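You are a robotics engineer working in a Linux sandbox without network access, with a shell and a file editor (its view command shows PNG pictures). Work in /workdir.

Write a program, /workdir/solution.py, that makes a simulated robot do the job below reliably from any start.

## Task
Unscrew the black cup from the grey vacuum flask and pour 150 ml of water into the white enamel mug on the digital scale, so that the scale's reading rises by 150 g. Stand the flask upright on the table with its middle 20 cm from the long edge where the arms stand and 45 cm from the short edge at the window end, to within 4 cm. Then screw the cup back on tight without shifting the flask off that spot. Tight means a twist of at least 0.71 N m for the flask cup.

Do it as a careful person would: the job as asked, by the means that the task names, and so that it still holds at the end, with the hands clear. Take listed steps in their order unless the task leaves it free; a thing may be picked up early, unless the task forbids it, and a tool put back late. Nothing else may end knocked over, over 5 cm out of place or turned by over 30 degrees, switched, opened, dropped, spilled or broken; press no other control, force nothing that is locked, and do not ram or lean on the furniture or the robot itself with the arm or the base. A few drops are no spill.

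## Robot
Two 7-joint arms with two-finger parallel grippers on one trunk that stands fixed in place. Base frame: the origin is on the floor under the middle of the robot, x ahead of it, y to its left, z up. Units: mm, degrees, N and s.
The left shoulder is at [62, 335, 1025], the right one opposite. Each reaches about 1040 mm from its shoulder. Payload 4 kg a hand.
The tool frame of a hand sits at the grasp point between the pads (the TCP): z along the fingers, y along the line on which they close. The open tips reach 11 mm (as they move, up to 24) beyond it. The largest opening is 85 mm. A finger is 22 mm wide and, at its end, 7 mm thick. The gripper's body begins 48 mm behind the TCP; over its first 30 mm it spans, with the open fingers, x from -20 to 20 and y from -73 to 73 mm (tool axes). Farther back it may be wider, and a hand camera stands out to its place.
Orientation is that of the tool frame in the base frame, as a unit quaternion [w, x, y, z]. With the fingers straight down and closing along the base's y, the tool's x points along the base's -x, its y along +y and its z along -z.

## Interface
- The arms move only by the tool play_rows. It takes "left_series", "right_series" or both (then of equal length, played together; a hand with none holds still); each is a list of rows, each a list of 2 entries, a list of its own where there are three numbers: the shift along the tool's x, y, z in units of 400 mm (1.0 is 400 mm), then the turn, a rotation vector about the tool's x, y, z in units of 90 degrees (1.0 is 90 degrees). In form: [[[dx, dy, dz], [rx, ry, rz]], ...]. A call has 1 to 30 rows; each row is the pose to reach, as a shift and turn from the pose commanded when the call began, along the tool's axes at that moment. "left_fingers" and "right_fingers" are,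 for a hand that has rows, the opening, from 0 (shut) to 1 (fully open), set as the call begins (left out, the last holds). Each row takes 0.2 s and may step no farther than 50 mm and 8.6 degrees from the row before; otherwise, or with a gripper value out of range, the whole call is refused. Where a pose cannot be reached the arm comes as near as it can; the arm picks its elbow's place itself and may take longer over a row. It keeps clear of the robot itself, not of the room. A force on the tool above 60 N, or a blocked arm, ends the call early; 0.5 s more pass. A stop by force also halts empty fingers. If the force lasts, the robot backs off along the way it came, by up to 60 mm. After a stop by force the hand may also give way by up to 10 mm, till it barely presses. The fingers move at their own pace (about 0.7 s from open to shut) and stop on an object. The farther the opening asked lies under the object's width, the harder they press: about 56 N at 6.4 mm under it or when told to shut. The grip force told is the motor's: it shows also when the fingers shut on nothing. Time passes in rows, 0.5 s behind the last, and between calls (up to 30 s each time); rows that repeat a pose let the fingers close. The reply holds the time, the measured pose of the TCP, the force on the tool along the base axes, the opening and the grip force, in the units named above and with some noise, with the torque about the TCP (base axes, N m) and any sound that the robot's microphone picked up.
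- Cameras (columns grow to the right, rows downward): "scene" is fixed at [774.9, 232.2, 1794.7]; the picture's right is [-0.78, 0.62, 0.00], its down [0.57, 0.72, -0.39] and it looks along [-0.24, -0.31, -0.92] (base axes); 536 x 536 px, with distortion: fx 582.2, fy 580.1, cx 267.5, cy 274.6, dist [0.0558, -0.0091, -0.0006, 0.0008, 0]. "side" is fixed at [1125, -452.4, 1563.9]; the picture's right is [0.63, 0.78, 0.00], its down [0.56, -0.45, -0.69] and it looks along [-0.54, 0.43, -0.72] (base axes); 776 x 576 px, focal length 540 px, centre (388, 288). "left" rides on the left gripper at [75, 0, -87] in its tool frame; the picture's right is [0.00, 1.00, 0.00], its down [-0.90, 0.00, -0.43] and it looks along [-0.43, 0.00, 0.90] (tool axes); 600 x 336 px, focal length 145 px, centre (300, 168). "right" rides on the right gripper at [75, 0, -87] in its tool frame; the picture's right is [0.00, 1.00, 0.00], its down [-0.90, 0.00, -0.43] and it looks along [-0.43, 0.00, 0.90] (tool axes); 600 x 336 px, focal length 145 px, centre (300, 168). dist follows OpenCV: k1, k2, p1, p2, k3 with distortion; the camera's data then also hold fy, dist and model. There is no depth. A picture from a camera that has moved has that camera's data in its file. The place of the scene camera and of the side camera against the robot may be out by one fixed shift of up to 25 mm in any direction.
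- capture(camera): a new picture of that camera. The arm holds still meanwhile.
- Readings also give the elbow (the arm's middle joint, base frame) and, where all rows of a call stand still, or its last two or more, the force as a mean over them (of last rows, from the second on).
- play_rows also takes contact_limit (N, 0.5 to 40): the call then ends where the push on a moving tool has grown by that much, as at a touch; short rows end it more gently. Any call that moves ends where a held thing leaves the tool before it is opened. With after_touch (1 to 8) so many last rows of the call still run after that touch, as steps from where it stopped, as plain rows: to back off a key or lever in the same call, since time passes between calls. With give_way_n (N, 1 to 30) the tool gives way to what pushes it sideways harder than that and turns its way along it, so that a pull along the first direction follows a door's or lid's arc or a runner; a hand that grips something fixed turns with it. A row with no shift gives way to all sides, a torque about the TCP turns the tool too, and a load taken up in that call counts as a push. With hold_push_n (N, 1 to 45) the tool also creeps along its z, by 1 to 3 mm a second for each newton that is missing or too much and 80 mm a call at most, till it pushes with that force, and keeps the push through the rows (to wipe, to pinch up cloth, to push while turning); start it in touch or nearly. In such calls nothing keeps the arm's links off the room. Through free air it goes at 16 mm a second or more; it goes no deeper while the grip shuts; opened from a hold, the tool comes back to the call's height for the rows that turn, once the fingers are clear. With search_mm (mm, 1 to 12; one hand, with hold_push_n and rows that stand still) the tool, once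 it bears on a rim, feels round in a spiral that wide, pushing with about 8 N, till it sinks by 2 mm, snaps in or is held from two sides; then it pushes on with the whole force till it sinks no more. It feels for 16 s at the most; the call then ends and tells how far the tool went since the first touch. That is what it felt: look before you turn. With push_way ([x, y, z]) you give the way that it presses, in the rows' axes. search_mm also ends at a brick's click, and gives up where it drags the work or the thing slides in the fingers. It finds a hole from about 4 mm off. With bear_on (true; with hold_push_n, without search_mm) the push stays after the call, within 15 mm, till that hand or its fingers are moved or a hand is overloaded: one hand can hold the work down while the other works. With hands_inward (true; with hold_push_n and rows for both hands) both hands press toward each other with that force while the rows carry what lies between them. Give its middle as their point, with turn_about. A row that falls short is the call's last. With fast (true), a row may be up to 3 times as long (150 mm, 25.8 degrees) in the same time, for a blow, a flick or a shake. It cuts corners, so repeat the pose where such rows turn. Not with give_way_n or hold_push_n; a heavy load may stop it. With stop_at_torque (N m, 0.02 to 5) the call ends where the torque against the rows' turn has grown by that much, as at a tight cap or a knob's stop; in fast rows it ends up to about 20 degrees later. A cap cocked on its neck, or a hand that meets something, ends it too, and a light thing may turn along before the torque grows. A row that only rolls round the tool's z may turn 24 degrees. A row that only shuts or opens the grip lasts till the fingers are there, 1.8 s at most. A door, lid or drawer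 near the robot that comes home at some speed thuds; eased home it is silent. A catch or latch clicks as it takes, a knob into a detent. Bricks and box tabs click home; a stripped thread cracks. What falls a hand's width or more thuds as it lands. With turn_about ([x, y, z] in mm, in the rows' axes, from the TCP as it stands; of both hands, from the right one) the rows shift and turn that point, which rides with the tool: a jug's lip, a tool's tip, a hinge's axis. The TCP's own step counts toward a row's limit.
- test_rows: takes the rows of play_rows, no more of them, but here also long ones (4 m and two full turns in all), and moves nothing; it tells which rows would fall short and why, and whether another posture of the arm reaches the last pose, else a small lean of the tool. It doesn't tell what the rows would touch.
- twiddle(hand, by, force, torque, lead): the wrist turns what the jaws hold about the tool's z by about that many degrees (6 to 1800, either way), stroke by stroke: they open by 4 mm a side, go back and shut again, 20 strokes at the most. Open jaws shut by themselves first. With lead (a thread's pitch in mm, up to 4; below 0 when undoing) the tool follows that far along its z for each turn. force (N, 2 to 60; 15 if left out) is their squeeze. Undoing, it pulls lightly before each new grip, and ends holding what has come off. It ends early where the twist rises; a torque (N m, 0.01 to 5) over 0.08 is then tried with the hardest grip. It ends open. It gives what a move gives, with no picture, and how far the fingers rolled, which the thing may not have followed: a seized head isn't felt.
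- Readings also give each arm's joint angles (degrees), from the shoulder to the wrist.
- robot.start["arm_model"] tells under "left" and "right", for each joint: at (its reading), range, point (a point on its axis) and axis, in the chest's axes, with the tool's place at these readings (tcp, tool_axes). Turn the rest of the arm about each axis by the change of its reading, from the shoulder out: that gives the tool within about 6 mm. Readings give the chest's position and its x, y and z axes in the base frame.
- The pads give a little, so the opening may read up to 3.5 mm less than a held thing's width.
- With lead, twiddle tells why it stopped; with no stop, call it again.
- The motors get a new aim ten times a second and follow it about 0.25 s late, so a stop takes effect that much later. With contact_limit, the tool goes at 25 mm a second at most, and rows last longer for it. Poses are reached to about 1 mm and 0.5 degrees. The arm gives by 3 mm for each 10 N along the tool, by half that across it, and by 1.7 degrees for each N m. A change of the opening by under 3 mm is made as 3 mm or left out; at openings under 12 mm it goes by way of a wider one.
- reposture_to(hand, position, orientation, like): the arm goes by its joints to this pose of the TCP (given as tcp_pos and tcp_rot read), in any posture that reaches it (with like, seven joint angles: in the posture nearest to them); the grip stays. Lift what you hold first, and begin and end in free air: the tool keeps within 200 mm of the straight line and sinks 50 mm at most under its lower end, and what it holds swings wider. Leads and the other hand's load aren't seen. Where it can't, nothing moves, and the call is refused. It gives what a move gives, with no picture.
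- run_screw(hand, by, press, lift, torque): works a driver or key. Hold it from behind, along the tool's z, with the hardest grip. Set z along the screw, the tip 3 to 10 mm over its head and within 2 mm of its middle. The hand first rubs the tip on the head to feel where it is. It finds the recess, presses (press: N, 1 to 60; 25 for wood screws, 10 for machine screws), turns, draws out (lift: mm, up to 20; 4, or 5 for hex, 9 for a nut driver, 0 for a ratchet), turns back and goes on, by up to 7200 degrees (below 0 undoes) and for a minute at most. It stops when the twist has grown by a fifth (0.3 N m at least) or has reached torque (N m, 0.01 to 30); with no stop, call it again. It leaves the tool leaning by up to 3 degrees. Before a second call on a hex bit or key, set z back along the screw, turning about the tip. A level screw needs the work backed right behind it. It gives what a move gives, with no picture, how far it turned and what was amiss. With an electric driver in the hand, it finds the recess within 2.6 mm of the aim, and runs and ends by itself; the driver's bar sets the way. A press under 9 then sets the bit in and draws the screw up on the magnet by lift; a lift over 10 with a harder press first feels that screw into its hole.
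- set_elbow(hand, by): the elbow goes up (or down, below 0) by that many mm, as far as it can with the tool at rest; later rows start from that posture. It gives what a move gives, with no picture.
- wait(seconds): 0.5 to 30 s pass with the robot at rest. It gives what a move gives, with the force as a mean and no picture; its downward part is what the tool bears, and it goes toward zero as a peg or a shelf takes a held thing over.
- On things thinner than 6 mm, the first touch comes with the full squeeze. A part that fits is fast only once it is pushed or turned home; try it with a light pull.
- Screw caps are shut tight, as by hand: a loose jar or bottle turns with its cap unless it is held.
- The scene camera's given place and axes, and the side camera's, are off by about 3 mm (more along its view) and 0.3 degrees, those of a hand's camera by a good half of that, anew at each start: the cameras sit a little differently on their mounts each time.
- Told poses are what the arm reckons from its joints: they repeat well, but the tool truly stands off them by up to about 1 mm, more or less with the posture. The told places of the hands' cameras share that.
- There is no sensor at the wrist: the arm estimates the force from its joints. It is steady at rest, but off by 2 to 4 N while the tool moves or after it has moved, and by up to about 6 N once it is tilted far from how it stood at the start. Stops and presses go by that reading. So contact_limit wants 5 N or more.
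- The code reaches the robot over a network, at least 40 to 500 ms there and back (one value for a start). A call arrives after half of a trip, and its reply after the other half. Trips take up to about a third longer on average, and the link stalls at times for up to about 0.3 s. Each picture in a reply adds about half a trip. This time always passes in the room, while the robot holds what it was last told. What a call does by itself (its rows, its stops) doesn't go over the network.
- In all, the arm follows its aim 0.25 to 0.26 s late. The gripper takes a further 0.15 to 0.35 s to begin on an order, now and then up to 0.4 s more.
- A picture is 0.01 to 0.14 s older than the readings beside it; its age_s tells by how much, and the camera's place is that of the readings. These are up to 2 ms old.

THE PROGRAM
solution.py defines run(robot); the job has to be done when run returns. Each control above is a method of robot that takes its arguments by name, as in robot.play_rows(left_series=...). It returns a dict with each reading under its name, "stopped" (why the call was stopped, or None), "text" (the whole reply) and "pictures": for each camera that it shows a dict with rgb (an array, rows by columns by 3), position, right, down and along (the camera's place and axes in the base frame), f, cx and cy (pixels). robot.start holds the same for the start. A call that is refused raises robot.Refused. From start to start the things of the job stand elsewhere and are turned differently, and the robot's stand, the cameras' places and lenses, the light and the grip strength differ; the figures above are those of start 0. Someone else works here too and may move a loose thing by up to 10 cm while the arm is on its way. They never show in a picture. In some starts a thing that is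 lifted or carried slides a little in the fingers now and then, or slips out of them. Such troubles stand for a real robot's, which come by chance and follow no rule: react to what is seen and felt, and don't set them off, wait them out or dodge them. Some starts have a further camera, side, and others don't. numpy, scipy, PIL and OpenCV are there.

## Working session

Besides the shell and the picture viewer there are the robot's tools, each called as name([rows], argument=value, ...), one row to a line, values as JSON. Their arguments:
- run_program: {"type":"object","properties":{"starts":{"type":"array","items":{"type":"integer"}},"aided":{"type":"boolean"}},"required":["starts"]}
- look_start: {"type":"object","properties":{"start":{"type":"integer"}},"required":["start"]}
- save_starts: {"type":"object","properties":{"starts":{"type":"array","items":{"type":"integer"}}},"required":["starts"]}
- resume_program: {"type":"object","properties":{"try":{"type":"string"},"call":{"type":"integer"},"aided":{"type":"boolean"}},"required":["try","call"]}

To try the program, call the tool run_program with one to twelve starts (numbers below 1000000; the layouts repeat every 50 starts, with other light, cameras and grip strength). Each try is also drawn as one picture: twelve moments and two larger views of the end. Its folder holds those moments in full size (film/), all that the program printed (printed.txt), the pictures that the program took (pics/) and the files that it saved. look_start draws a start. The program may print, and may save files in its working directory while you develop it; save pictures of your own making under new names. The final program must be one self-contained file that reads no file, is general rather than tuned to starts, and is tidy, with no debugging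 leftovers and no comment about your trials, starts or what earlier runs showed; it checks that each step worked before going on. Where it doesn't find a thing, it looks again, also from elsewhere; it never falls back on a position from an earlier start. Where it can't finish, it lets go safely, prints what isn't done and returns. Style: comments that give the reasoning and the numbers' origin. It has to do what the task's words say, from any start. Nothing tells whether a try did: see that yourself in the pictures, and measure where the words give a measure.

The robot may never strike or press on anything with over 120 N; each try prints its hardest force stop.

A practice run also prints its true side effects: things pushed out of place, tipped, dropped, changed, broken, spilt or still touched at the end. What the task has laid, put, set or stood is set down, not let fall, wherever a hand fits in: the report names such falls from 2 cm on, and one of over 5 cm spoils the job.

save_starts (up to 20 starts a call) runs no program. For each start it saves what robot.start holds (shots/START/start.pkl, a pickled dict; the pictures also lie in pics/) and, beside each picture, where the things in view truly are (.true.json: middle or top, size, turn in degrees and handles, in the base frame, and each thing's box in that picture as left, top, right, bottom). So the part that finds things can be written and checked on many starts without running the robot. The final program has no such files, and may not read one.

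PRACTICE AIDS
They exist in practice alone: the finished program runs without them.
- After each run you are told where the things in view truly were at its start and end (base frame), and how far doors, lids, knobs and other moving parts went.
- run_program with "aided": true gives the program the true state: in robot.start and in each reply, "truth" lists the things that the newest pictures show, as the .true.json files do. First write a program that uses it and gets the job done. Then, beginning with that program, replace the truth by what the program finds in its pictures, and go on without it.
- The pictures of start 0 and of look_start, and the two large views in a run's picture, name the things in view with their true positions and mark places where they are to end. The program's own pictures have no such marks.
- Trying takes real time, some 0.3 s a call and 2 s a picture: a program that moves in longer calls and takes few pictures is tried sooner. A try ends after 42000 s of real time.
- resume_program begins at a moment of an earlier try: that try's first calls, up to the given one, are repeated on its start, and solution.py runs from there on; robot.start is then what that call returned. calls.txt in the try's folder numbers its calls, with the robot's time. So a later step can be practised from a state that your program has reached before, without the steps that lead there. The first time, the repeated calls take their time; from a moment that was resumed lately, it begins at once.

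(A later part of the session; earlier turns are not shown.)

```bash
cd /workdir; cat > dev/common.py <<'E'
import pickle, json, numpy as np, cv2, glob, os
def load(s):
    d=pickle.load(open(f'/workdir/shots/{s}/start.pkl','rb'))
    T={}
    for f in glob.glob(f'/workdir/shots/{s}/pics/*.true.json'):
        for t in json.load(open(f))['things']: T[t['name']]=t
    return d,T
def starts(): return sorted(int(x) for x in os.listdir('/workdir/shots'))
def proj(c,P):
    P=np.asarray(P,float)-np.asarray(c['position'])
    z=P@np.asarray(c['along']); x=P@np.asarray(c['right'])/z; y=P@np.asarray(c['down'])/z
    if 'dist' in c:
        k1,k2,p1,p2,k3=c['dist']; r=x*x+y*y; g=1+k1*r+k2*r*r+k3*r**3
        x,y=x*g+2*p1*x*y+p2*(r+2*x*x), y*g+p1*(r+2*y*y)+2*p2*x*y
    return np.stack([c['cx']+c['f']*x,c['cy']+c.get('fy',c['f'])*y],-1)
def loadpic(path):
    c=json.load(open(path.replace('.png','.json')))
    for k in('position','right','down','along'): c[k]=np.array(c[k],float)
    c['rgb']=cv2.imread(path)[:,:,::-1].copy(); return c
E
cd dev; python3 - <<'E'
from common import *
for s in starts():
    d,T=load(s); t=np.array(T['work table front']['top'][:2])+[-160,-500]
    c=d['pictures']['scene']; sd=d['pictures'].get('side')
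    print(s,t,'flask rel',np.array(T['vacuum flask']['centre'][:2])-t,'mug',np.array(T['enamel mug']['centre'][:2])-t,T['vacuum flask']['size'],c['position'].round(),c['f'],c.get('model'),c['dist'][:2],None if sd is None else (sd['position'].round().tolist(),sd['f']), d['pictures']['left']['f'])
ims=[]
for s in (0,3,15,12):
    d,T=load(s); c=d['pictures']['side']; u,v=proj(c,T['vacuum flask']['centre']).astype(int)
    a=cv2.getRectSubPix(c['rgb'],(110,170),(float(u),float(v)))
    c=d['pictures']['scene']; u,v=proj(c,np.array(T['enamel mug']['centre'])+[-104,5,-40])
    b=cv2.getRectSubPix(c['rgb'],(74,60),(float(int(u)),float(int(v))))
    ims.append(np.vstack([cv2.resize(a,(440,680),interpolation=cv2.INTER_CUBIC),cv2.resize(b,(440,360),interpolation=cv2.INTER_CUBIC)]))
cv2.imwrite('z.png',np.hstack(ims)[:,:,::-1])
E
fc-list | head; find / -name "*.ttf" 2>/dev/null | head
```

```text
0 [ 600. -550.] flask rel [ 51. 468.] mug [218. 605.] [76.0, 76.0, 253.0] [ 775.  232. 1795.] 582.2 radial [ 0.0558 -0.0091] ([1125.0, -452.0, 1564.0], 540.0) 145.0
1 [ 700. -600.] flask rel [ 32. 399.] mug [218. 605.] [76.0, 76.0, 253.0] [ 719. -410. 1847.] 462.6 radial [ 0.0558 -0.0091] ([1194.0, 420.0, 1506.0], 659.9) 145.0
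2 [ 650. -600.] flask rel [164. 322.] mug [218. 605.] [76.0, 76.0, 253.0] [ 789. -100. 1858.] 544.4 radial [ 0.0558 -0.0091] ([1153.0, -720.0, 1924.0], 791.3) 145.0
3 [ 650. -550.] flask rel [ 63. 390.] mug [218. 605.] [76.0, 76.0, 253.0] [ 963.   -3. 1809.] 580.0 radial [ 0.0558 -0.0091] ([905.0, 584.0, 1534.0], 670.7) 145.0
4 [ 700. -600.] flask rel [ 88. 410.] mug [218. 605.] [76.0, 76.0, 253.0] [9.180e+02 1.000e+00 1.852e+03] 550.4 radial [ 0.0558 -0.0091] ([721.0, 621.0, 1531.0], 679.1) 145.0
5 [ 650. -550.] flask rel [194. 438.] mug [218. 605.] [76.0, 76.0, 253.0] [ 871.   89. 1832.] 627.8 radial [ 0.0558 -0.0091] ([918.0, 982.0, 1595.0], 791.3) 145.0
6 [ 700. -600.] flask rel [ 39. 309.] mug [218. 605.] [76.0, 76.0, 253.0] [ 630.   69. 1886.] 501.0 radial [ 0.0558 -0.0091] ([1144.0, 328.0, 1617.0], 621.9) 145.0
7 [ 650. -550.] flask rel [259. 432.] mug [218. 605.] [76.0, 76.0, 253.0] [ 606. -184. 1855.] 482.1 radial [ 0.0558 -0.0091] ([940.0, -613.0, 1593.0], 559.6) 145.0
8 [ 600. -550.] flask rel [269. 373.] mug [218. 605.] [76.0, 76.0, 253.0] [ 834.   84. 1812.] 536.4 radial [ 0.0558 -0.0091] ([436.0, -527.0, 1666.0], 791.3) 145.0
9 [ 650. -600.] flask rel [239. 364.] mug [218. 605.] [76.0, 76.0, 253.0] [ 879. -204. 1832.] 505.8 radial [ 0.0558 -0.0091] ([1295.0, 244.0, 1472.0], 718.5) 145.0
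10 [ 700. -550.] flask rel [104. 468.] mug [218. 605.] [76.0, 76.0, 253.0] [ 946.  -68. 1832.] 588.0 radial [ 0.0558 -0.0091] ([1390.0, 379.0, 1910.0], 791.3) 145.0
11 [ 700. -500.] flask rel [101. 337.] mug [218. 605.] [76.0, 76.0, 253.0] [ 813. -128. 1880.] 543.0 radial [ 0.0558 -0.0091] ([1044.0, 530.0, 1616.0], 612.7) 145.0
12 [ 700. -550.] flask rel [280. 426.] mug [218. 605.] [76.0, 76.0, 253.0] [ 968.   37. 1827.] 598.8 radial [ 0.0558 -0.0091] ([267.0, 563.0, 1972.0], 791.3) 145.0
13 [ 650. -600.] flask rel [ 45. 335.] mug [218. 605.] [76.0, 76.0, 253.0] [ 729. -305. 1841.] 620.9 radial [ 0.0558 -0.0091] ([1013.0, 512.0, 1498.0], 654.6) 145.0
14 [ 600. -550.] flask rel [ 41. 462.] mug [218. 605.] [76.0, 76.0, 253.0] [ 783.   91. 1837.] 562.3 radial [ 0.0558 -0.0091] ([1212.0, 577.0, 1848.0], 791.3) 145.0
15 [ 650. -600.] flask rel [ 95. 471.] mug [218. 605.] [76.0, 76.0, 253.0] [ 725.  -40. 1884.] 723.3 radial [ 0.0558 -0.0091] ([668.0, -847.0, 1441.0], 670.3) 145.0
16 [ 600. -550.] flask rel [ 72. 471.] mug [218. 605.] [76.0, 76.0, 253.0] [ 888.  137. 1793.] 631.6 radial [ 0.0558 -0.0091] ([884.0, -552.0, 1643.0], 557.9) 145.0
17 [ 700. -500.] flask rel [ 90. 423.] mug [218. 605.] [76.0, 76.0, 253.0] [ 975.  152. 1823.] 564.3 radial [ 0.0558 -0.0091] ([874.0, -533.0, 1683.0], 599.4) 145.0
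18 [ 650. -600.] flask rel [242. 339.] mug [218. 605.] [76.0, 76.0, 253.0] [ 872. -260. 1819.] 539.1 radial [ 0.0558 -0.0091] ([765.0, 632.0, 1434.0], 634.5) 145.0
19 [ 700. -550.] flask rel [148. 384.] mug [218. 605.] [76.0, 76.0, 253.0] [ 880.  164. 1829.] 652.2 radial [ 0.0558 -0.0091] ([882.0, -553.0, 1691.0], 612.3) 145.0
20 [ 650. -600.] flask rel [ 39. 437.] mug [218. 605.] [76.0, 76.0, 253.0] [ 718.  176. 1831.] 661.1 radial [ 0.0558 -0.0091] ([1342.0, 83.0, 1491.0], 664.7) 145.0
21 [ 700. -550.] flask rel [142. 378.] mug [218. 605.] [76.0, 76.0, 253.0] [ 534. -223. 1876.] 587.1 radial [ 0.0558 -0.0091] ([1165.0, 295.0, 1657.0], 598.6) 145.0
22 [ 700. -600.] flask rel [251. 396.] mug [218. 605.] [76.0, 76.0, 253.0] [1029. -127. 1813.] 501.9 radial [ 0.0558 -0.0091] ([44.0, -734.0, 1853.0], 791.3) 145.0
23 [ 650. -550.] flask rel [292. 473.] mug [218. 605.] [76.0, 76.0, 253.0] [ 800.  -35. 1849.] 494.0 radial [ 0.0558 -0.0091] ([657.0, -597.0, 1663.0], 706.5) 145.0
24 [ 600. -600.] flask rel [ 95. 302.] mug [218. 605.] [76.0, 76.0, 253.0] [ 740. -108. 1843.] 577.3 radial [ 0.0558 -0.0091] ([1349.0, -686.0, 1763.0], 769.5) 145.0
25 [ 600. -600.] flask rel [246. 329.] mug [218. 605.] [76.0, 76.0, 253.0] [ 845. -154. 1833.] 515.6 radial [ 0.0558 -0.0091] ([828.0, -868.0, 1919.0], 791.3) 145.0
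26 [ 650. -600.] flask rel [ 51. 376.] mug [218. 605.] [76.0, 76.0, 253.0] [ 823.  141. 1817.] 568.5 radial [ 0.0558 -0.0091] ([690.0, -614.0, 1699.0], 659.0) 145.0
27 [ 650. -550.] flask rel [211. 405.] mug [218. 605.] [76.0, 76.0, 253.0] [ 736. -163. 1844.] 537.6 radial [ 0.0558 -0.0091] ([378.0, -602.0, 1576.0], 791.3) 145.0
28 [ 600. -550.] flask rel [196. 436.] mug [218. 605.] [76.0, 76.0, 253.0] [ 532.   35. 1859.] 509.5 radial [ 0.0558 -0.0091] ([1018.0, 543.0, 1477.0], 652.6) 145.0
29 [ 650. -600.] flask rel [ 34. 338.] mug [218. 605.] [76.0, 76.0, 253.0] [ 832.  -11. 1847.] 565.9 radial [ 0.0558 -0.0091] ([879.0, -632.0, 1649.0], 537.7) 145.0
30 [ 700. -550.] flask rel [218. 363.] mug [218. 605.] [76.0, 76.0, 253.0] [ 986. -191. 1819.] 474.3 radial [ 0.0558 -0.0091] ([626.0, -636.0, 1663.0], 769.9) 145.0
31 [ 700. -550.] flask rel [ 69. 367.] mug [218. 605.] [76.0, 76.0, 253.0] [ 719.   25. 1873.] 666.3 radial [ 0.0558 -0.0091] ([778.0, 697.0, 1968.0], 791.3) 145.0
32 [ 700. -600.] flask rel [149. 377.] mug [218. 605.] [76.0, 76.0, 253.0] [ 707.  -32. 1894.] 519.4 radial [ 0.0558 -0.0091] ([175.0, -445.0, 1671.0], 791.3) 145.0
33 [ 600. -550.] flask rel [160. 469.] mug [218. 605.] [76.0, 76.0, 253.0] [ 788.   41. 1834.] 673.4 radial [ 0.0558 -0.0091] ([1253.0, 230.0, 1506.0], 755.4) 145.0
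34 [ 700. -550.] flask rel [ 30. 403.] mug [218. 605.] [76.0, 76.0, 253.0] [ 630. -394. 1817.] 576.9 radial [ 0.0558 -0.0091] ([854.0, 526.0, 1651.0], 692.3) 145.0
35 [ 650. -600.] flask rel [174. 397.] mug [218. 605.] [76.0, 76.0, 253.0] [ 952.  -12. 1805.] 607.1 radial [ 0.0558 -0.0091] ([975.0, -602.0, 1625.0], 592.7) 145.0
36 [ 600. -600.] flask rel [253. 427.] mug [218. 605.] [76.0, 76.0, 253.0] [ 710.  -37. 1846.] 637.4 radial [ 0.0558 -0.0091] ([274.0, -879.0, 1842.0], 791.3) 145.0
37 [ 650. -550.] flask rel [ 50. 425.] mug [218. 605.] [76.0, 76.0, 253.0] [ 832. -264. 1835.] 475.4 radial [ 0.0558 -0.0091] ([601.0, 468.0, 1718.0], 717.9) 145.0
38 [ 700. -550.] flask rel [187. 427.] mug [218. 605.] [76.0, 76.0, 253.0] [ 955.  127. 1811.] 615.0 radial [ 0.0558 -0.0091] ([1216.0, 770.0, 1738.0], 791.3) 145.0
39 [ 600. -550.] flask rel [258. 421.] mug [218. 605.] [76.0, 76.0, 253.0] [ 724.  101. 1841.] 593.4 radial [ 0.0558 -0.0091] ([1436.0, 268.0, 1830.0], 791.3) 145.0
```

View /workdir/dev/z.png

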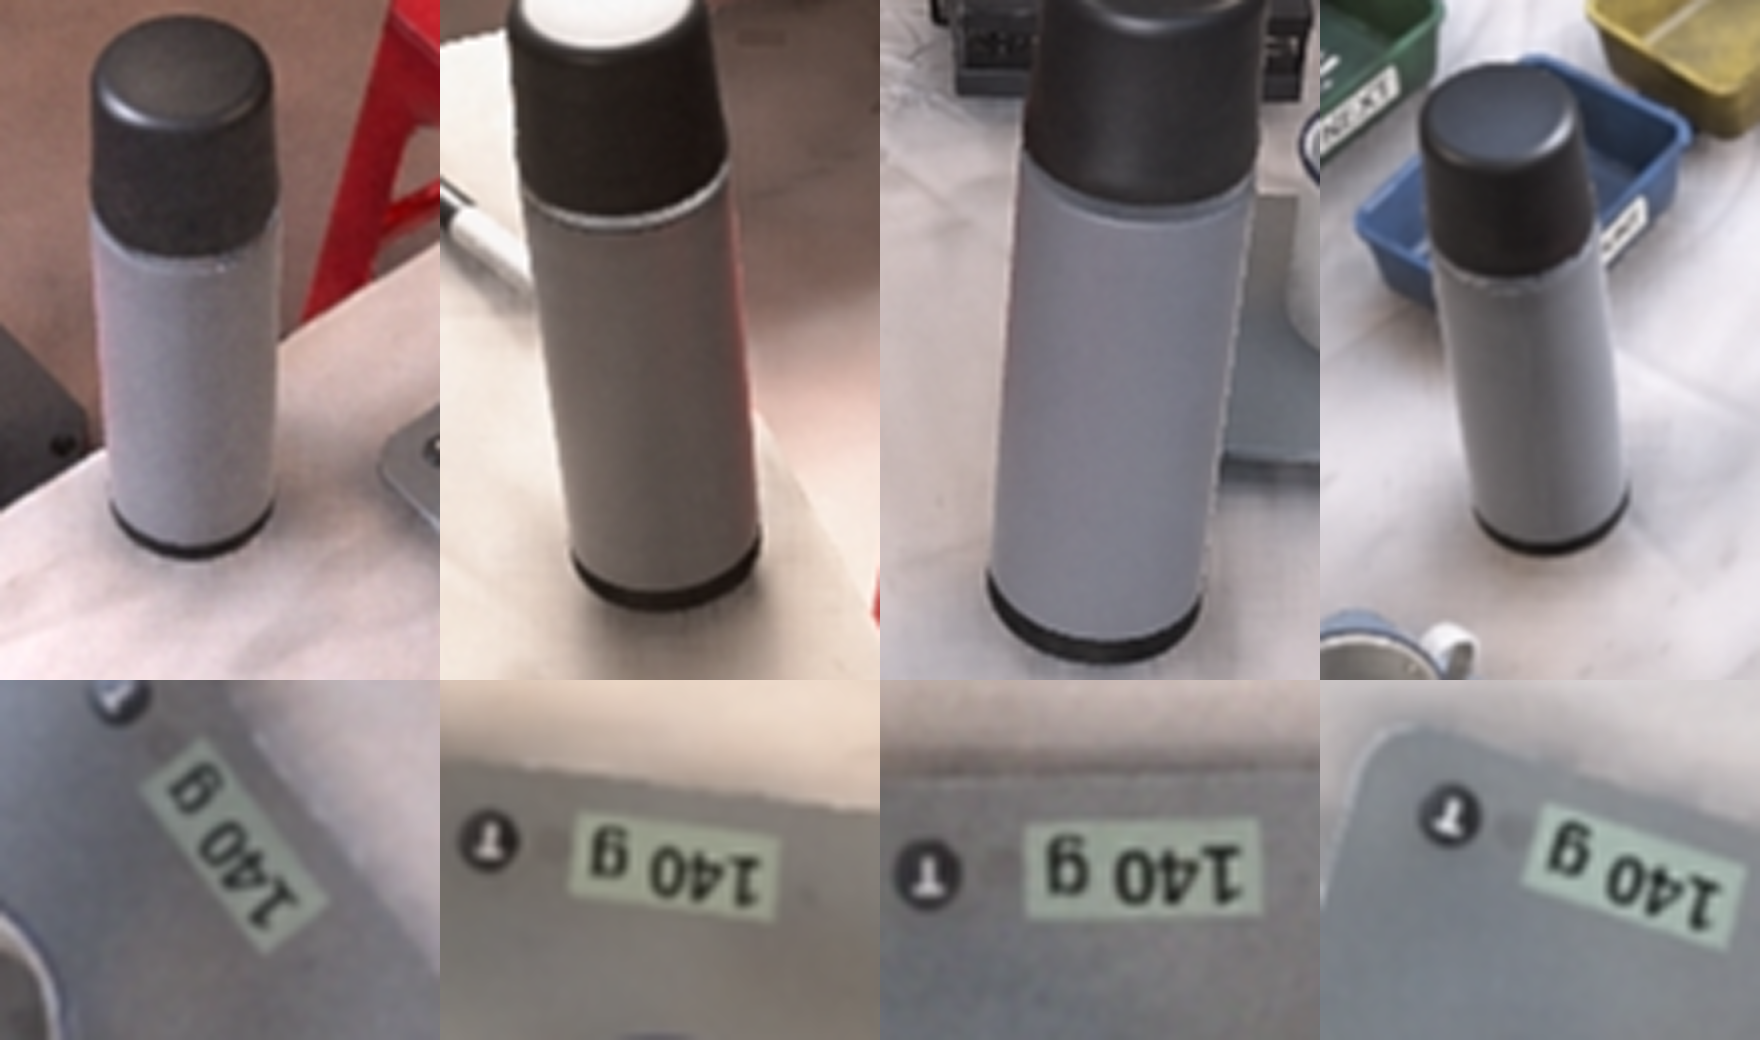

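```bash
cd /workdir/dev; cat > kin.py <<'E'
import numpy as np
from scipy.spatial.transform import Rotation as Rot
def rv(v):
    t=np.linalg.norm(v)
    if t<1e-12: return np.eye(3)
    k=v/t; K=np.array([[0,-k[2],k[1]],[k[2],0,-k[0]],[-k[1],k[0],0]])
    return np.eye(3)+np.sin(t)*K+(1-np.cos(t))*K@K
def side_axes(az,pitch=0.,roll=0.):
    a,p=np.radians([az,pitch])
    z=np.array([np.cos(a)*np.cos(p),np.sin(a)*np.cos(p),-np.sin(p)])
    y=np.array([np.sin(a),-np.cos(a),0]); x=np.cross(y,z)
    return np.stack([x,y,z],1)@rv(np.array([0,0,np.radians(roll)]))
class Model:
    def __init__(s,start,hand):
        m=start['arm_model'][hand]; C=np.array(start['chest axes']).T; o=np.array(start['chest position'])
        s.at=np.array(m['at']); s.ax=np.array(m['axis'])@C.T; s.ax/=np.linalg.norm(s.ax,axis=1)[:,None]; s.pt=np.array(m['point'])@C.T+o
        s.rng=np.array(m['range']); s.tcp=C@m['tcp']+o; s.R=C@np.array(m['tool_axes']).T
    def fk(s,q):
        R=np.eye(3); t=np.zeros(3); A=[];P=[]
        for i in range(7):
            A.append(R@s.ax[i]); P.append(R@s.pt[i]+t)
            r=rv(s.ax[i]*np.radians(q[i]-s.at[i])); t=t+R@(s.pt[i]-r@s.pt[i]); R=R@r
        return R@s.tcp+t,R@s.R,np.array(A),np.array(P)
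    def ik(s,p,R,q0,pref=None,n=80):
        q=np.array(q0,float)
        for it in range(n):
            p1,R1,A,P=s.fk(q)
            e=np.r_[(p-p1)/300,Rot.from_matrix(R@R1.T).as_rotvec()]
            J=np.vstack([np.cross(A,p1-P).T/300,A.T])
            Ji=J.T@np.linalg.inv(J@J.T+1e-3*np.eye(6))
            dq=Ji@e
            if pref is not None and it<n-15:
                g=np.zeros(7); g[2]=np.radians(pref-q[2])*.3
                dq+=(np.eye(7)-Ji@J)@g
            elif np.linalg.norm(e)<1e-4: break
            dq*=min(1,.3/max(np.abs(dq).max(),1e-9))
            q=np.clip(q+np.degrees(dq),s.rng[:,0]+2,s.rng[:,1]-2)
        return q,np.linalg.norm(e)*300
E
python3 - <<'E'
from common import *; from kin import *
np.set_printoptions(precision=0,suppress=True,linewidth=200)
d,T=load(0); L=Model(d,'left'); R=Model(d,'right')
for s in range(0,40,3):
    d2,_=load(s); print(s,d2['left_joint angles'],d2['right_joint angles'],d2['left_tcp_rot'],d2['right_tcp_rot'])
for M in (L,R):
    p,Rr,A,P=M.fk([0,30,0,90,0,-30,0]); print(p,Rr.round(2).tolist(),P.tolist())
print('left cup')
for g in ([900,-150],[800,-50]):
  for pitch in (0,15):
    for az in range(-100,50,10):
        q,e=L.ik(np.r_[g,985],side_axes(az,pitch),[30,50,0,70,0,-30,0],pref=0)
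        if e<1: print(g,pitch,az,q,round(e,1))
print('right body')
for g in ([900,-50],[640,-80],[630,-300],[1000,-30]):
    for az in range(0,80,15):
      for back in (0,120):
        Rr=side_axes(az,0)
        q,e=R.ik(np.r_[g,865]-back*Rr[:,2],Rr,[10,50,0,70,0,-30,0],pref=0)
        if e<1: print(g,back,az,q,round(e,1))
E
```

```text
0 [22.9, 6.0, -12.7, 79.2, 1.4, 94.9, 144.5] [-36.2, 20.2, -76.5, 84.8, 19.6, 90.1, 140.6] [0.0, 0.0, 1.0, 0.001] [0.001, 0.0, 1.0, 0.001]
3 [8.0, 15.0, -23.3, 77.5, 5.9, 88.7, 149.3] [4.9, 1.6, -6.7, 82.4, 0.2, 96.1, 168.5] [0.0, 0.0, 1.0, 0.0] [-0.001, 0.0, 1.0, 0.0]
6 [25.8, 38.8, -15.4, 35.0, 10.1, 106.9, 145.1] [95.4, -11.4, 55.0, 79.3, 9.7, 107.1, 141.9] [0.001, 0.0, 1.0, 0.0] [0.0, 0.0, 1.0, 0.0]
9 [37.5, 11.7, -2.0, 72.2, 0.4, 96.2, 140.6] [106.7, -17.1, 74.0, 85.4, 16.7, 99.0, 149.3] [0.0, 0.0, 1.0, 0.0] [0.001, 0.001, 1.0, 0.0]
12 [39.4, 9.1, 2.8, 79.1, -0.4, 91.8, 143.3] [-31.6, 17.4, -68.2, 84.2, 16.1, 89.1, 144.0] [0.0, 0.001, 1.0, 0.0] [0.001, 0.002, 1.0, 0.0]
15 [1.6, 14.8, -30.3, 78.5, 7.4, 88.6, 148.8] [14.4, 2.8, -18.0, 81.8, 0.9, 95.6, 147.8] [0.0, 0.001, 1.0, -0.001] [0.0, 0.0, 1.0, -0.001]
18 [13.6, 19.6, -23.9, 71.6, 7.8, 90.4, 143.8] [-39.5, 17.4, -75.2, 86.3, 16.9, 89.1, 144.8] [0.0, 0.0, 1.0, 0.0] [0.001, 0.0, 1.0, 0.0]
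21 [3.2, 14.8, -28.9, 74.1, 7.1, 92.9, 149.0] [54.3, -2.4, 26.0, 76.3, 1.1, 105.8, 152.1] [0.0, 0.0, 1.0, 0.0] [0.0, -0.001, 1.0, 0.0]
24 [38.5, 12.8, -2.0, 70.6, 0.4, 96.6, 139.6] [97.8, -12.5, 71.8, 76.6, 12.5, 107.0, 157.2] [0.0, 0.0, 1.0, 0.0] [0.0, 0.001, 1.0, -0.001]
27 [4.3, 18.3, -33.0, 74.8, 9.8, 89.7, 144.0] [-13.5, 13.3, -45.2, 74.0, 9.4, 96.4, 150.2] [0.0, 0.0, 1.0, 0.0] [0.0, 0.001, 1.0, 0.001]
30 [36.0, 9.6, -1.6, 73.2, 0.4, 97.1, 142.6] [-24.4, 13.5, -56.6, 77.9, 11.3, 94.4, 149.5] [0.002, 0.001, 1.0, 0.001] [0.001, 0.0, 1.0, 0.001]
33 [40.0, 9.3, 4.0, 71.4, -0.7, 99.3, 143.8] [-5.4, 12.9, -35.9, 73.7, 7.6, 95.7, 151.0] [0.0, 0.0, 1.0, 0.0] [0.001, 0.0, 1.0, 0.0]
36 [20.1, 23.5, -21.8, 65.7, 8.5, 92.3, 140.1] [89.5, -5.1, 74.1, 80.3, 4.9, 100.9, 165.4] [0.0, 0.0, 1.0, 0.0] [0.001, 0.001, 1.0, 0.0]
39 [6.5, 19.0, -31.6, 73.6, 9.9, 90.0, 143.2] [29.2, 0.6, 0.7, 73.6, 0.0, 105.8, 151.4] [0.0, 0.0, 1.0, 0.0] [0.0, 0.0, 1.0, 0.0]
[ 852.  328. 1232.] [[-0.0, -0.0, 1.0], [0.0, -1.0, -0.0], [1.0, 0.0, 0.0]] [[59.966, 329.788, 896.5000000000001], [59.95595421845158, 335.2110895492028, 1024.9], [165.13374504968476, 341.47741270620276, 1207.083109895129], [270.3793880098227, 335.09289674562126, 1389.292556995518], [450.82642730460816, 328.66477944219224, 1285.1097031136037], [542.569316394808, 328.52912077537394, 1232.17073501288], [710.0691987271396, 328.3310996192025, 1232.1850973525352]]
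[ 852. -329. 1232.] [[-0.0, -0.0, 1.0], [0.0, -1.0, -0.0], [1.0, 0.0, 0.0]] [[59.833999999999996, -330.212, 896.5000000000001], [59.789323927220465, -335.57185122906606, 1024.9], [165.0673517069169, -341.99372910333017, 1207.0254418374611], [270.2964462632534, -335.6004655984693, 1389.202290034761], [450.81165965061587, -329.2482811898211, 1285.0789054026106], [542.5003260963399, -329.11944154454034, 1232.0330545321442], [709.9008093608352, -328.93499911346015, 1232.0977369178984]]
left cup
[900, -150] 0 -60 [ 17.  83.  -0.  25.  72. -46. -65.] 0.0
[900, -150] 0 -50 [ 21.  75.  -0.  42.  50. -39. -43.] 0.0
[900, -150] 0 -40 [ 25.  72.  -0.  51.  27. -36. -22.] 0.0
[900, -150] 0 -30 [ 29.  71.   0.  53.   1. -34.  -1.] 0.0
[900, -150] 0 -20 [ 34.  72.   0.  51. -25. -35.  21.] 0.0
[900, -150] 0 -10 [ 38.  75.   0.  43. -49. -39.  42.] 0.0
[900, -150] 0 0 [ 42.  82.   0.  26. -71. -45.  64.] 0.0
[900, -150] 15 -60 [ 18.  79.  -0.  18. 105. -42. -96.] 0.0
[900, -150] 15 -50 [ 21.  71.  -0.  38.  87. -28. -79.] 0.0
[900, -150] 15 -40 [ 25.  67.  -0.  47.  62. -16. -57.] 0.0
[900, -150] 15 -30 [ 29.  66.  -0.  49.   3. -10.  -2.] 0.0
[900, -150] 15 -20 [ 34.  67.   0.  47. -59. -16.  54.] 0.0
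[900, -150] 15 -10 [ 38.  70.   0.  39. -86. -27.  78.] 0.0
[900, -150] 15 0 [  41.   78.    0.   20. -103.  -41.   95.] 0.0
[800, -50] 0 -80 [  6.  76.  -0.  40.  83. -76. -63.] 0.0
[800, -50] 0 -70 [  8.  69.  -0.  59.  72. -68. -49.] 0.0
[800, -50] 0 -60 [ 11.  64.  -0.  72.  58. -63. -36.] 0.0
[800, -50] 0 -50 [ 15.  60.  -0.  82.  42. -60. -24.] 0.0
[800, -50] 0 -40 [ 20.  58.  -0.  88.  24. -58. -13.] 0.0
[800, -50] 0 -30 [ 25.  58.  -0.  90.   6. -58.  -3.] 0.0
[800, -50] 0 -20 [ 31.  58.   0.  89. -13. -58.   7.] 0.0
[800, -50] 0 -10 [ 37.  59.   0.  85. -32. -59.  18.] 0.0
[800, -50] 0 0 [ 41.  62.   0.  78. -49. -61.  29.] 0.0
[800, -50] 0 10 [ 45.  66.   0.  67. -64. -65.  41.] 0.0
[800, -50] 0 20 [ 47.  72.   0.  52. -77. -71.  54.] 0.0
[800, -50] 0 30 [ 48.  81.   0.  28. -86. -79.  71.] 0.0
[800, -50] 15 -80 [  7.  70.  -0.  39.  99. -69. -75.] 0.0
[800, -50] 15 -70 [  9.  62.  -0.  57.  90. -58. -64.] 0.0
[800, -50] 15 -60 [ 11.  57.  -0.  70.  76. -48. -53.] 0.0
[800, -50] 15 -50 [ 15.  53.  -0.  79.  58. -41. -40.] 0.0
[800, -50] 15 -40 [ 20.  51.  -0.  85.  35. -35. -24.] 0.0
[800, -50] 15 -30 [ 25.  50.  -0.  88.   8. -33.  -6.] 0.0
[800, -50] 15 -20 [ 31.  50.   0.  87. -20. -33.  14.] 0.0
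[800, -50] 15 -10 [ 36.  52.   0.  83. -45. -37.  31.] 0.0
[800, -50] 15 0 [ 41.  55.   0.  76. -66. -43.  46.] 0.0
[800, -50] 15 10 [ 44.  59.   0.  65. -82. -52.  58.] 0.0
[800, -50] 15 20 [ 46.  65.   0.  50. -94. -62.  69.] 0.0
[800, -50] 15 30 [  48.   76.    0.   26. -103.  -75.   81.] 0.0
right body
[900, -50] 0 0 [ 28.  78.   0.  65. -33. -58.  19.] 0.0
[900, -50] 120 0 [ 34.  71.   0.  91. -36. -75.  11.] 0.0
[900, -50] 0 15 [ 20.  76.  -0.  72.  -6. -58.   3.] 0.0
[900, -50] 120 15 [ 22.  69.  -0.  99.  -7. -78.   1.] 0.0
[900, -50] 0 30 [ 12.  76.  -0.  69.  21. -58. -12.] 0.0
[900, -50] 120 30 [  8.  70.  -0.  96.  23. -77.  -6.] 0.0
[900, -50] 0 45 [  6.  80.  -0.  58.  48. -59. -30.] 0.0
[900, -50] 120 45 [ -3.  73.  -0.  82.  51. -73. -19.] 0.0
[900, -50] 0 60 [  1.  89.  -0.  34.  72. -64. -53.] 0.0
[900, -50] 120 60 [ -8.  81.  -0.  56.  74. -75. -42.] 0.0
[640, -80] 0 0 [ 43.  69.  -0. 116. -43. -93.  -3.] 0.0
[640, -80] 120 0 [  59.   71.   -0.  129.  -60. -100.  -17.] 0.0
[640, -80] 0 15 [  31.   69.   -0.  123.  -16. -102.   -3.] 0.0
[640, -80] 0 30 [  17.   70.   -0.  123.   14. -102.    3.] 0.0
[640, -80] 0 45 [  5.  69.  -0. 117.  40. -94.   3.] 0.0
[640, -80] 120 45 [ -11.   72.    0.  130.   58. -102.   19.] 0.0
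[640, -80] 0 60 [ -3.  69.  -0. 105.  63. -87.  -6.] 0.0
[640, -80] 120 60 [-19.  68.  -0. 113.  79. -90.   1.] 0.0
[640, -80] 0 75 [ -6.  71.  -0.  89.  81. -87. -19.] 0.0
[640, -80] 120 75 [-19.  71.  -0.  91.  94. -91. -18.] 0.0
[630, -300] 0 15 [ -11.   72.    0.  131.   28. -111.   11.] 0.0
[630, -300] 0 30 [-23.  70.   0. 123.  53. -97.  10.] 0.0
[630, -300] 120 30 [-43.  73.   0. 132.  75. -97.  24.] 0.0
[630, -300] 0 45 [-28.  68.   0. 110.  73. -90.  -1.] 0.0
[630, -300] 120 45 [-46.  68.   0. 113.  91. -90.   2.] 0.0
[630, -300] 0 60 [-30.  70.  -0.  95.  90. -90. -15.] 0.0
[630, -300] 120 60 [-44.  71.   0.  92. 103. -94. -17.] 0.0
[630, -300] 0 75 [-29.  74.  -0.  76. 102. -97. -29.] 0.0
[630, -300] 120 75 [ -40.   77.   -0.   66.  110. -105.  -34.] 0.0
[1000, -30] 0 0 [ 25.  92.   0.  26. -45. -37.  39.] 0.0
[1000, -30] 120 0 [ 30.  77.   0.  68. -36. -60.  20.] 0.0
[1000, -30] 0 15 [ 19.  87.   0.  38.  -7. -35.   5.] 0.0
[1000, -30] 120 15 [ 20.  74.  -0.  77.  -5. -61.   3.] 0.0
[1000, -30] 0 30 [ 12.  89.  -0.  33.  31. -36. -26.] 0.0
[1000, -30] 120 30 [  8.  75.  -0.  72.  25. -60. -13.] 0.0
[1000, -30] 120 45 [ -0.  81.  -0.  54.  55. -60. -35.] 0.0
```

```bash
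cd /workdir/dev; cat > base0.py <<'E'
import time, pickle
np.set_printoptions(precision=2,suppress=True,linewidth=200)
Z=np.array([0,0,1.])
class Rig:
    def __init__(s,robot):
        s.robot=robot; s.r=robot.start; s.n=0
        s.model={h:Model(robot.start,h) for h in('left','right')} if 'arm_model' in robot.start else None
        s.cmd={h:s.pose(h) for h in('left','right')}
    def pose(s,h):
        q=s.r[h+'_tcp_rot']; return np.array(s.r[h+'_tcp_pos'],float),Rot.from_quat([*q[1:],q[0]]).as_matrix()
    def log(s,tag,h):
        r=s.r; p,R=s.pose(h); pc,Rc=s.cmd[h]
        snd=[l for l in r['text'].split('\n') if not l.startswith(('left_','right_','time','chest'))]
        print(f"{s.n:3d} t={r['time']:.1f} {tag} {h} p={p} dp={p-pc} dr={np.degrees(Rot.from_matrix(R@Rc.T).as_rotvec())} F={r[h+'_ft_force']} T={r[h+'_ft_torque']} o={r[h+'_opening']} g={r[h+'_gripper_force']} stop={r['stopped']} {list(r.get('pictures',{}))} {snd}")
    def call(s,name,**k):
        s.r=getattr(s.robot,name)(**k); s.n+=1; return s.r
    def cap(s,cam):
        r=s.robot.capture(camera=cam); s.n+=1; s.last=r
        return r['pictures'][cam]
    def truth(s,cam='side'):
        s.cap(cam); T={t['name']:t for t in s.last['truth']}
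        for n,t in T.items():
            if 'table' not in n: print('     ',n,{k:v for k,v in t.items() if k not in('name','box','size')})
        return T
    def repost(s,h,p,R):
        q,e=s.model[h].ik(p,R,[20,50,0,70,0,-30,0],pref=0)
        s.call('reposture_to',hand=h,position=list(map(float,p)),orientation=np.roll(Rot.from_matrix(R).as_quat(),1).tolist(),like=q.tolist())
        s.cmd[h]=(np.array(p,float),R); s.log('repost',h); print(q,s.r[h+'_joint angles'])
    def rows(s,h,poses,fingers=None,tag='',**k):
        for i in range(0,len(poses),30):
            p0,R0=s.cmd[h]; part=poses[i:i+30]
            ser=[[(R0.T@(p-p0)/400).tolist(),(Rot.from_matrix(R0.T@R).as_rotvec()/(np.pi/2)).tolist()] for p,R in part]
            kw={h+'_series':ser}; kw.update(k)
            if fingers is not None: kw[h+'_fingers']=fingers
            s.call('play_rows',**kw); s.cmd[h]=part[-1]; s.log(tag,h)
            if s.r['stopped']: s.cmd[h]=s.pose(h); break
        return s.r
    def move(s,h,p,R=None,step=30,turn=6,**k):
        p0,R0=s.cmd[h]; R=R0 if R is None else R; p=np.array(p,float)
        w=Rot.from_matrix(R0.T@R).as_rotvec()
        n=max(1,int(np.ceil(max(np.linalg.norm(p-p0)/step,np.degrees(np.linalg.norm(w))/turn))))
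        return s.rows(h,[(p0+(p-p0)*t,R0@rv(w*t)) for t in np.arange(1,n+1)/n],**k)
    def grip(s,h,f): return s.rows(h,[s.cmd[h]]*3,fingers=f,tag='grip')
E
cat > e1.py <<'E'
def run(robot):
    g=Rig(robot); T={t['name']:t for t in robot.start['truth']}
    F=np.array(T['vacuum flask']['centre'][:2]); M=np.array(T['enamel mug']['centre'][:2]); G=M-[18,155]
    R=side_axes(45,0); p=np.r_[F,865]
    g.repost('right',p-150*R[:,2]+100*Z,R); g.cap('right'); print(g.last.keys(), g.last['text'])
    g.move('right',p-100*R[:,2],tag='pre'); print(g.r['text']); g.cap('right')
    g.move('right',p,step=15,tag='in'); g.cap('right')
    g.grip('right',0); g.cap('right'); g.truth()
    g.move('right',p+15*Z,step=5,tag='lift'); g.call('wait',seconds=1); g.log('wait','right')
    g.move('right',np.r_[G,880],step=15,tag='carry')
    g.move('right',np.r_[G,865],step=3,tag='down');g.call('wait',seconds=1); g.log('wait','right'); g.truth()
    c=np.r_[G,982]; L=side_axes(-60,10)
    g.repost('left',c-150*L[:,2]+60*Z,L); g.cap('left')
    g.move('left',c-80*L[:,2],tag='pre'); g.cap('left')
    g.move('left',c,step=15,tag='in'); g.cap('left')
    for i in range(3):
        g.grip('left',0)
        if i==0:
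            g.cap('left')
            for a in (-57,-54,-50,-45,-40,-30,-15): g.move('left',c,side_axes(a,10),turn=3,tag='turn'); g.log('   ','right')
        g.move('left',c,side_axes(0,10),turn=5,tag='turn'); g.truth()
        g.grip('left',1); g.move('left',c,L,tag='back')
    g.cap('scene')
E
cat kin.py base0.py e1.py > ../solution.py
```

```text
(no output)
```

run_program(starts=[0], aided=true)

```text
start 0: the program ran to its end; ended at 84 s after 45 calls; force stops 0; side effects: flask is still touched; picture: runs/003_start0/film.png
truly, at the start (base frame, mm): vacuum flask middle [651.0, -82.0, 876.0], turned 178.0 degrees; enamel mug middle [818.0, 55.0, 808.0], turned -90.0 degrees; work table front top [760.0, -50.0, 750.0], turned -90.0 degrees; flask cup middle [651.0, -82.0, 982.0], turned 178.0 degrees
truly, at the end (base frame, mm): vacuum flask middle [797.0, -104.0, 878.0], turned 174.0 degrees; enamel mug middle [818.0, 55.0, 808.0], turned -90.0 degrees; flask cup middle [800.0, -101.0, 985.0], turned -4.0 degrees; digital scale middle [800.0, 70.0, 759.0], turned -90.0 degrees; counting tub middle [1000.0, -250.0, 775.0], turned -87.0 degrees; rag middle [839.0, -380.0, 751.0], its own corners [[786.0, -307.0, 751.0], [795.0, -456.0, 751.0], [799.0, -459.0, 753.0], [786.0, -310.0, 753.0]], 53% lying open; marker pen middle [675.0, -370.0, 759.0], turned -70.0 degrees; heaped strip middle [932.0, 223.0, 755.0], turned 1.0 degrees; heaped strip middle [928.0, 235.0, 756.0], turned -38.0 degrees; heaped strip middle [935.0, 232.0, 751.0], turned -60.0 degrees; heaped strip middle [940.0, 234.0, 753.0], turned -38.0 degrees; heaped strip middle [931.0, 242.0, 755.0], turned -48.0 degrees; heaped strip middle [944.0, 239.0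, 760.0], turned -53.0 degrees; heaped strip middle [981.0, 228.0, 756.0], turned -52.0 degrees; pick-up magnet middle [710.0, -480.0, 785.0], turned -90.0 degrees; heaped strip middle [978.0, 243.0, 751.0], turned -12.0 degrees
truly, parts that move: digital scale tare button slides from 0 (shut) to 2 (open) mm: -0 at the start, -0 to -0 on the way, -0 at the end
02, 0.09, -0.23] o=85.2 g=0.1 stop=None [] ["left joints allow a turn about the tool's z of: [130.0, -210.0]"]
 39 t=72.1 back left p=[ 800.  -100.7  981.7] dp=[ 0.  -0.7 -0.3] dr=[-0.03  0.05 -0.08] F=[-2.2, -0.2, 1.7] T=[0.32, 0.06, 0.08] o=85.2 g=0.0 stop=None [] ["left joints allow a turn about the tool's z of: [310.0, -130.0]"]
 40 t=73.9 grip left p=[ 800.1 -100.3  981.6] dp=[ 0.1 -0.3 -0.4] dr=[-0.11  0.1  -0.14] F=[-5.7, -0.8, 1.7] T=[0.17, 0.22, 0.41] o=73.6 g=55.7 stop=None [] ["left joints allow a turn about the tool's z of: [310.0, -130.0]"]
 41 t=77.7 turn left p=[799.3 -99.9 983.1] dp=[-0.7  0.1  1.1] dr=[ 0.72  0.39 -0.14] F=[-5.6, 0.1, 3.2] T=[0.38, 0.32, 0.07] o=73.6 g=55.2 stop=None [] ["left joints allow a turn about the tool's z of: [310.0, -160.0]"]
      vacuum flask {'centre': [798.0, -103.0, 878.0], 'yaw': 174.0, 'tilt': 2, 'foot_top_z': [749.0, 1006.0]}
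      enamel mug {'centre': [818.0, 55.0, 808.0], 'yaw': -90.0, 'tilt': 0, 'foot_top_z': [768.0, 848.0], 'handles': [[818.0, -2.0, 819.0]]}
      flask cup {'centre': [801.0, -101.0, 985.0], 'yaw': -5.0, 'tilt': 2, 'foot_top_z': [950.0, 1020.0]}
      digital scale tare button {'centre': [714.0, 15.0, 769.0], 'handles': [[714.0, 15.0, 771.0]], 'moves': 'slides', 'axis': [0.0, 0.0, -1.0], 'now': -0.0, 'shut_open': [0.0, 2.0]}
      digital scale {'centre': [800.0, 70.0, 759.0], 'yaw': -90.0, 'tilt': 0, 'foot_top_z': [750.0, 768.0]}
      counting tub {'centre': [1000.0, -250.0, 775.0], 'yaw': -87.0, 'tilt': 0, 'foot_top_z': [750.0, 800.0]}
      rag {'centre': [839.0, -380.0, 751.0], 'corners': [[894.0, -452.0, 751.0], [885.0, -302.0, 751.0], [786.0, -307.0, 751.0], [795.0, -456.0, 751.0]], 'top_z': 757.0, 'own_corners': [[786.0, -307.0, 751.0], [795.0, -456.0, 751.0], [799.0, -459.0, 753.0], [786.0, -310.0, 753.0]], 'lies_open': 0.53}
      marker pen {'centre': [675.0, -370.0, 759.0], 'yaw': -70.0, 'tilt': 0, 'foot_top_z': [750.0, 768.0]}
      heaped strip {'centre': [981.0, 228.0, 756.0], 'yaw': -52.0, 'tilt': 11, 'foot_top_z': [750.0, 763.0]}
 43 t=79.5 grip left p=[799.9 -99.9 981.9] dp=[-0.1  0.1 -0.1] dr=[ 0.07  0.23 -0.09] F=[-3.4, -1.5, 0.3] T=[0.1, -0.04, 0.15] o=84.8 g=0.0 stop=None [] ["left joints allow a turn about the tool's z of: [310.0, -160.0]"]
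 44 t=83.5 back left p=[ 800.  -100.4  982.4] dp=[ 0.  -0.4  0.4] dr=[-0.19 -0.04 -0.15] F=[-3.4, 0.2, 1.4] T=[0.27, 0.05, 0.24] o=84.8 g=0.0 stop=None [] ["left joints allow a turn about the tool's z of: [310.0, -130.0]"]
```

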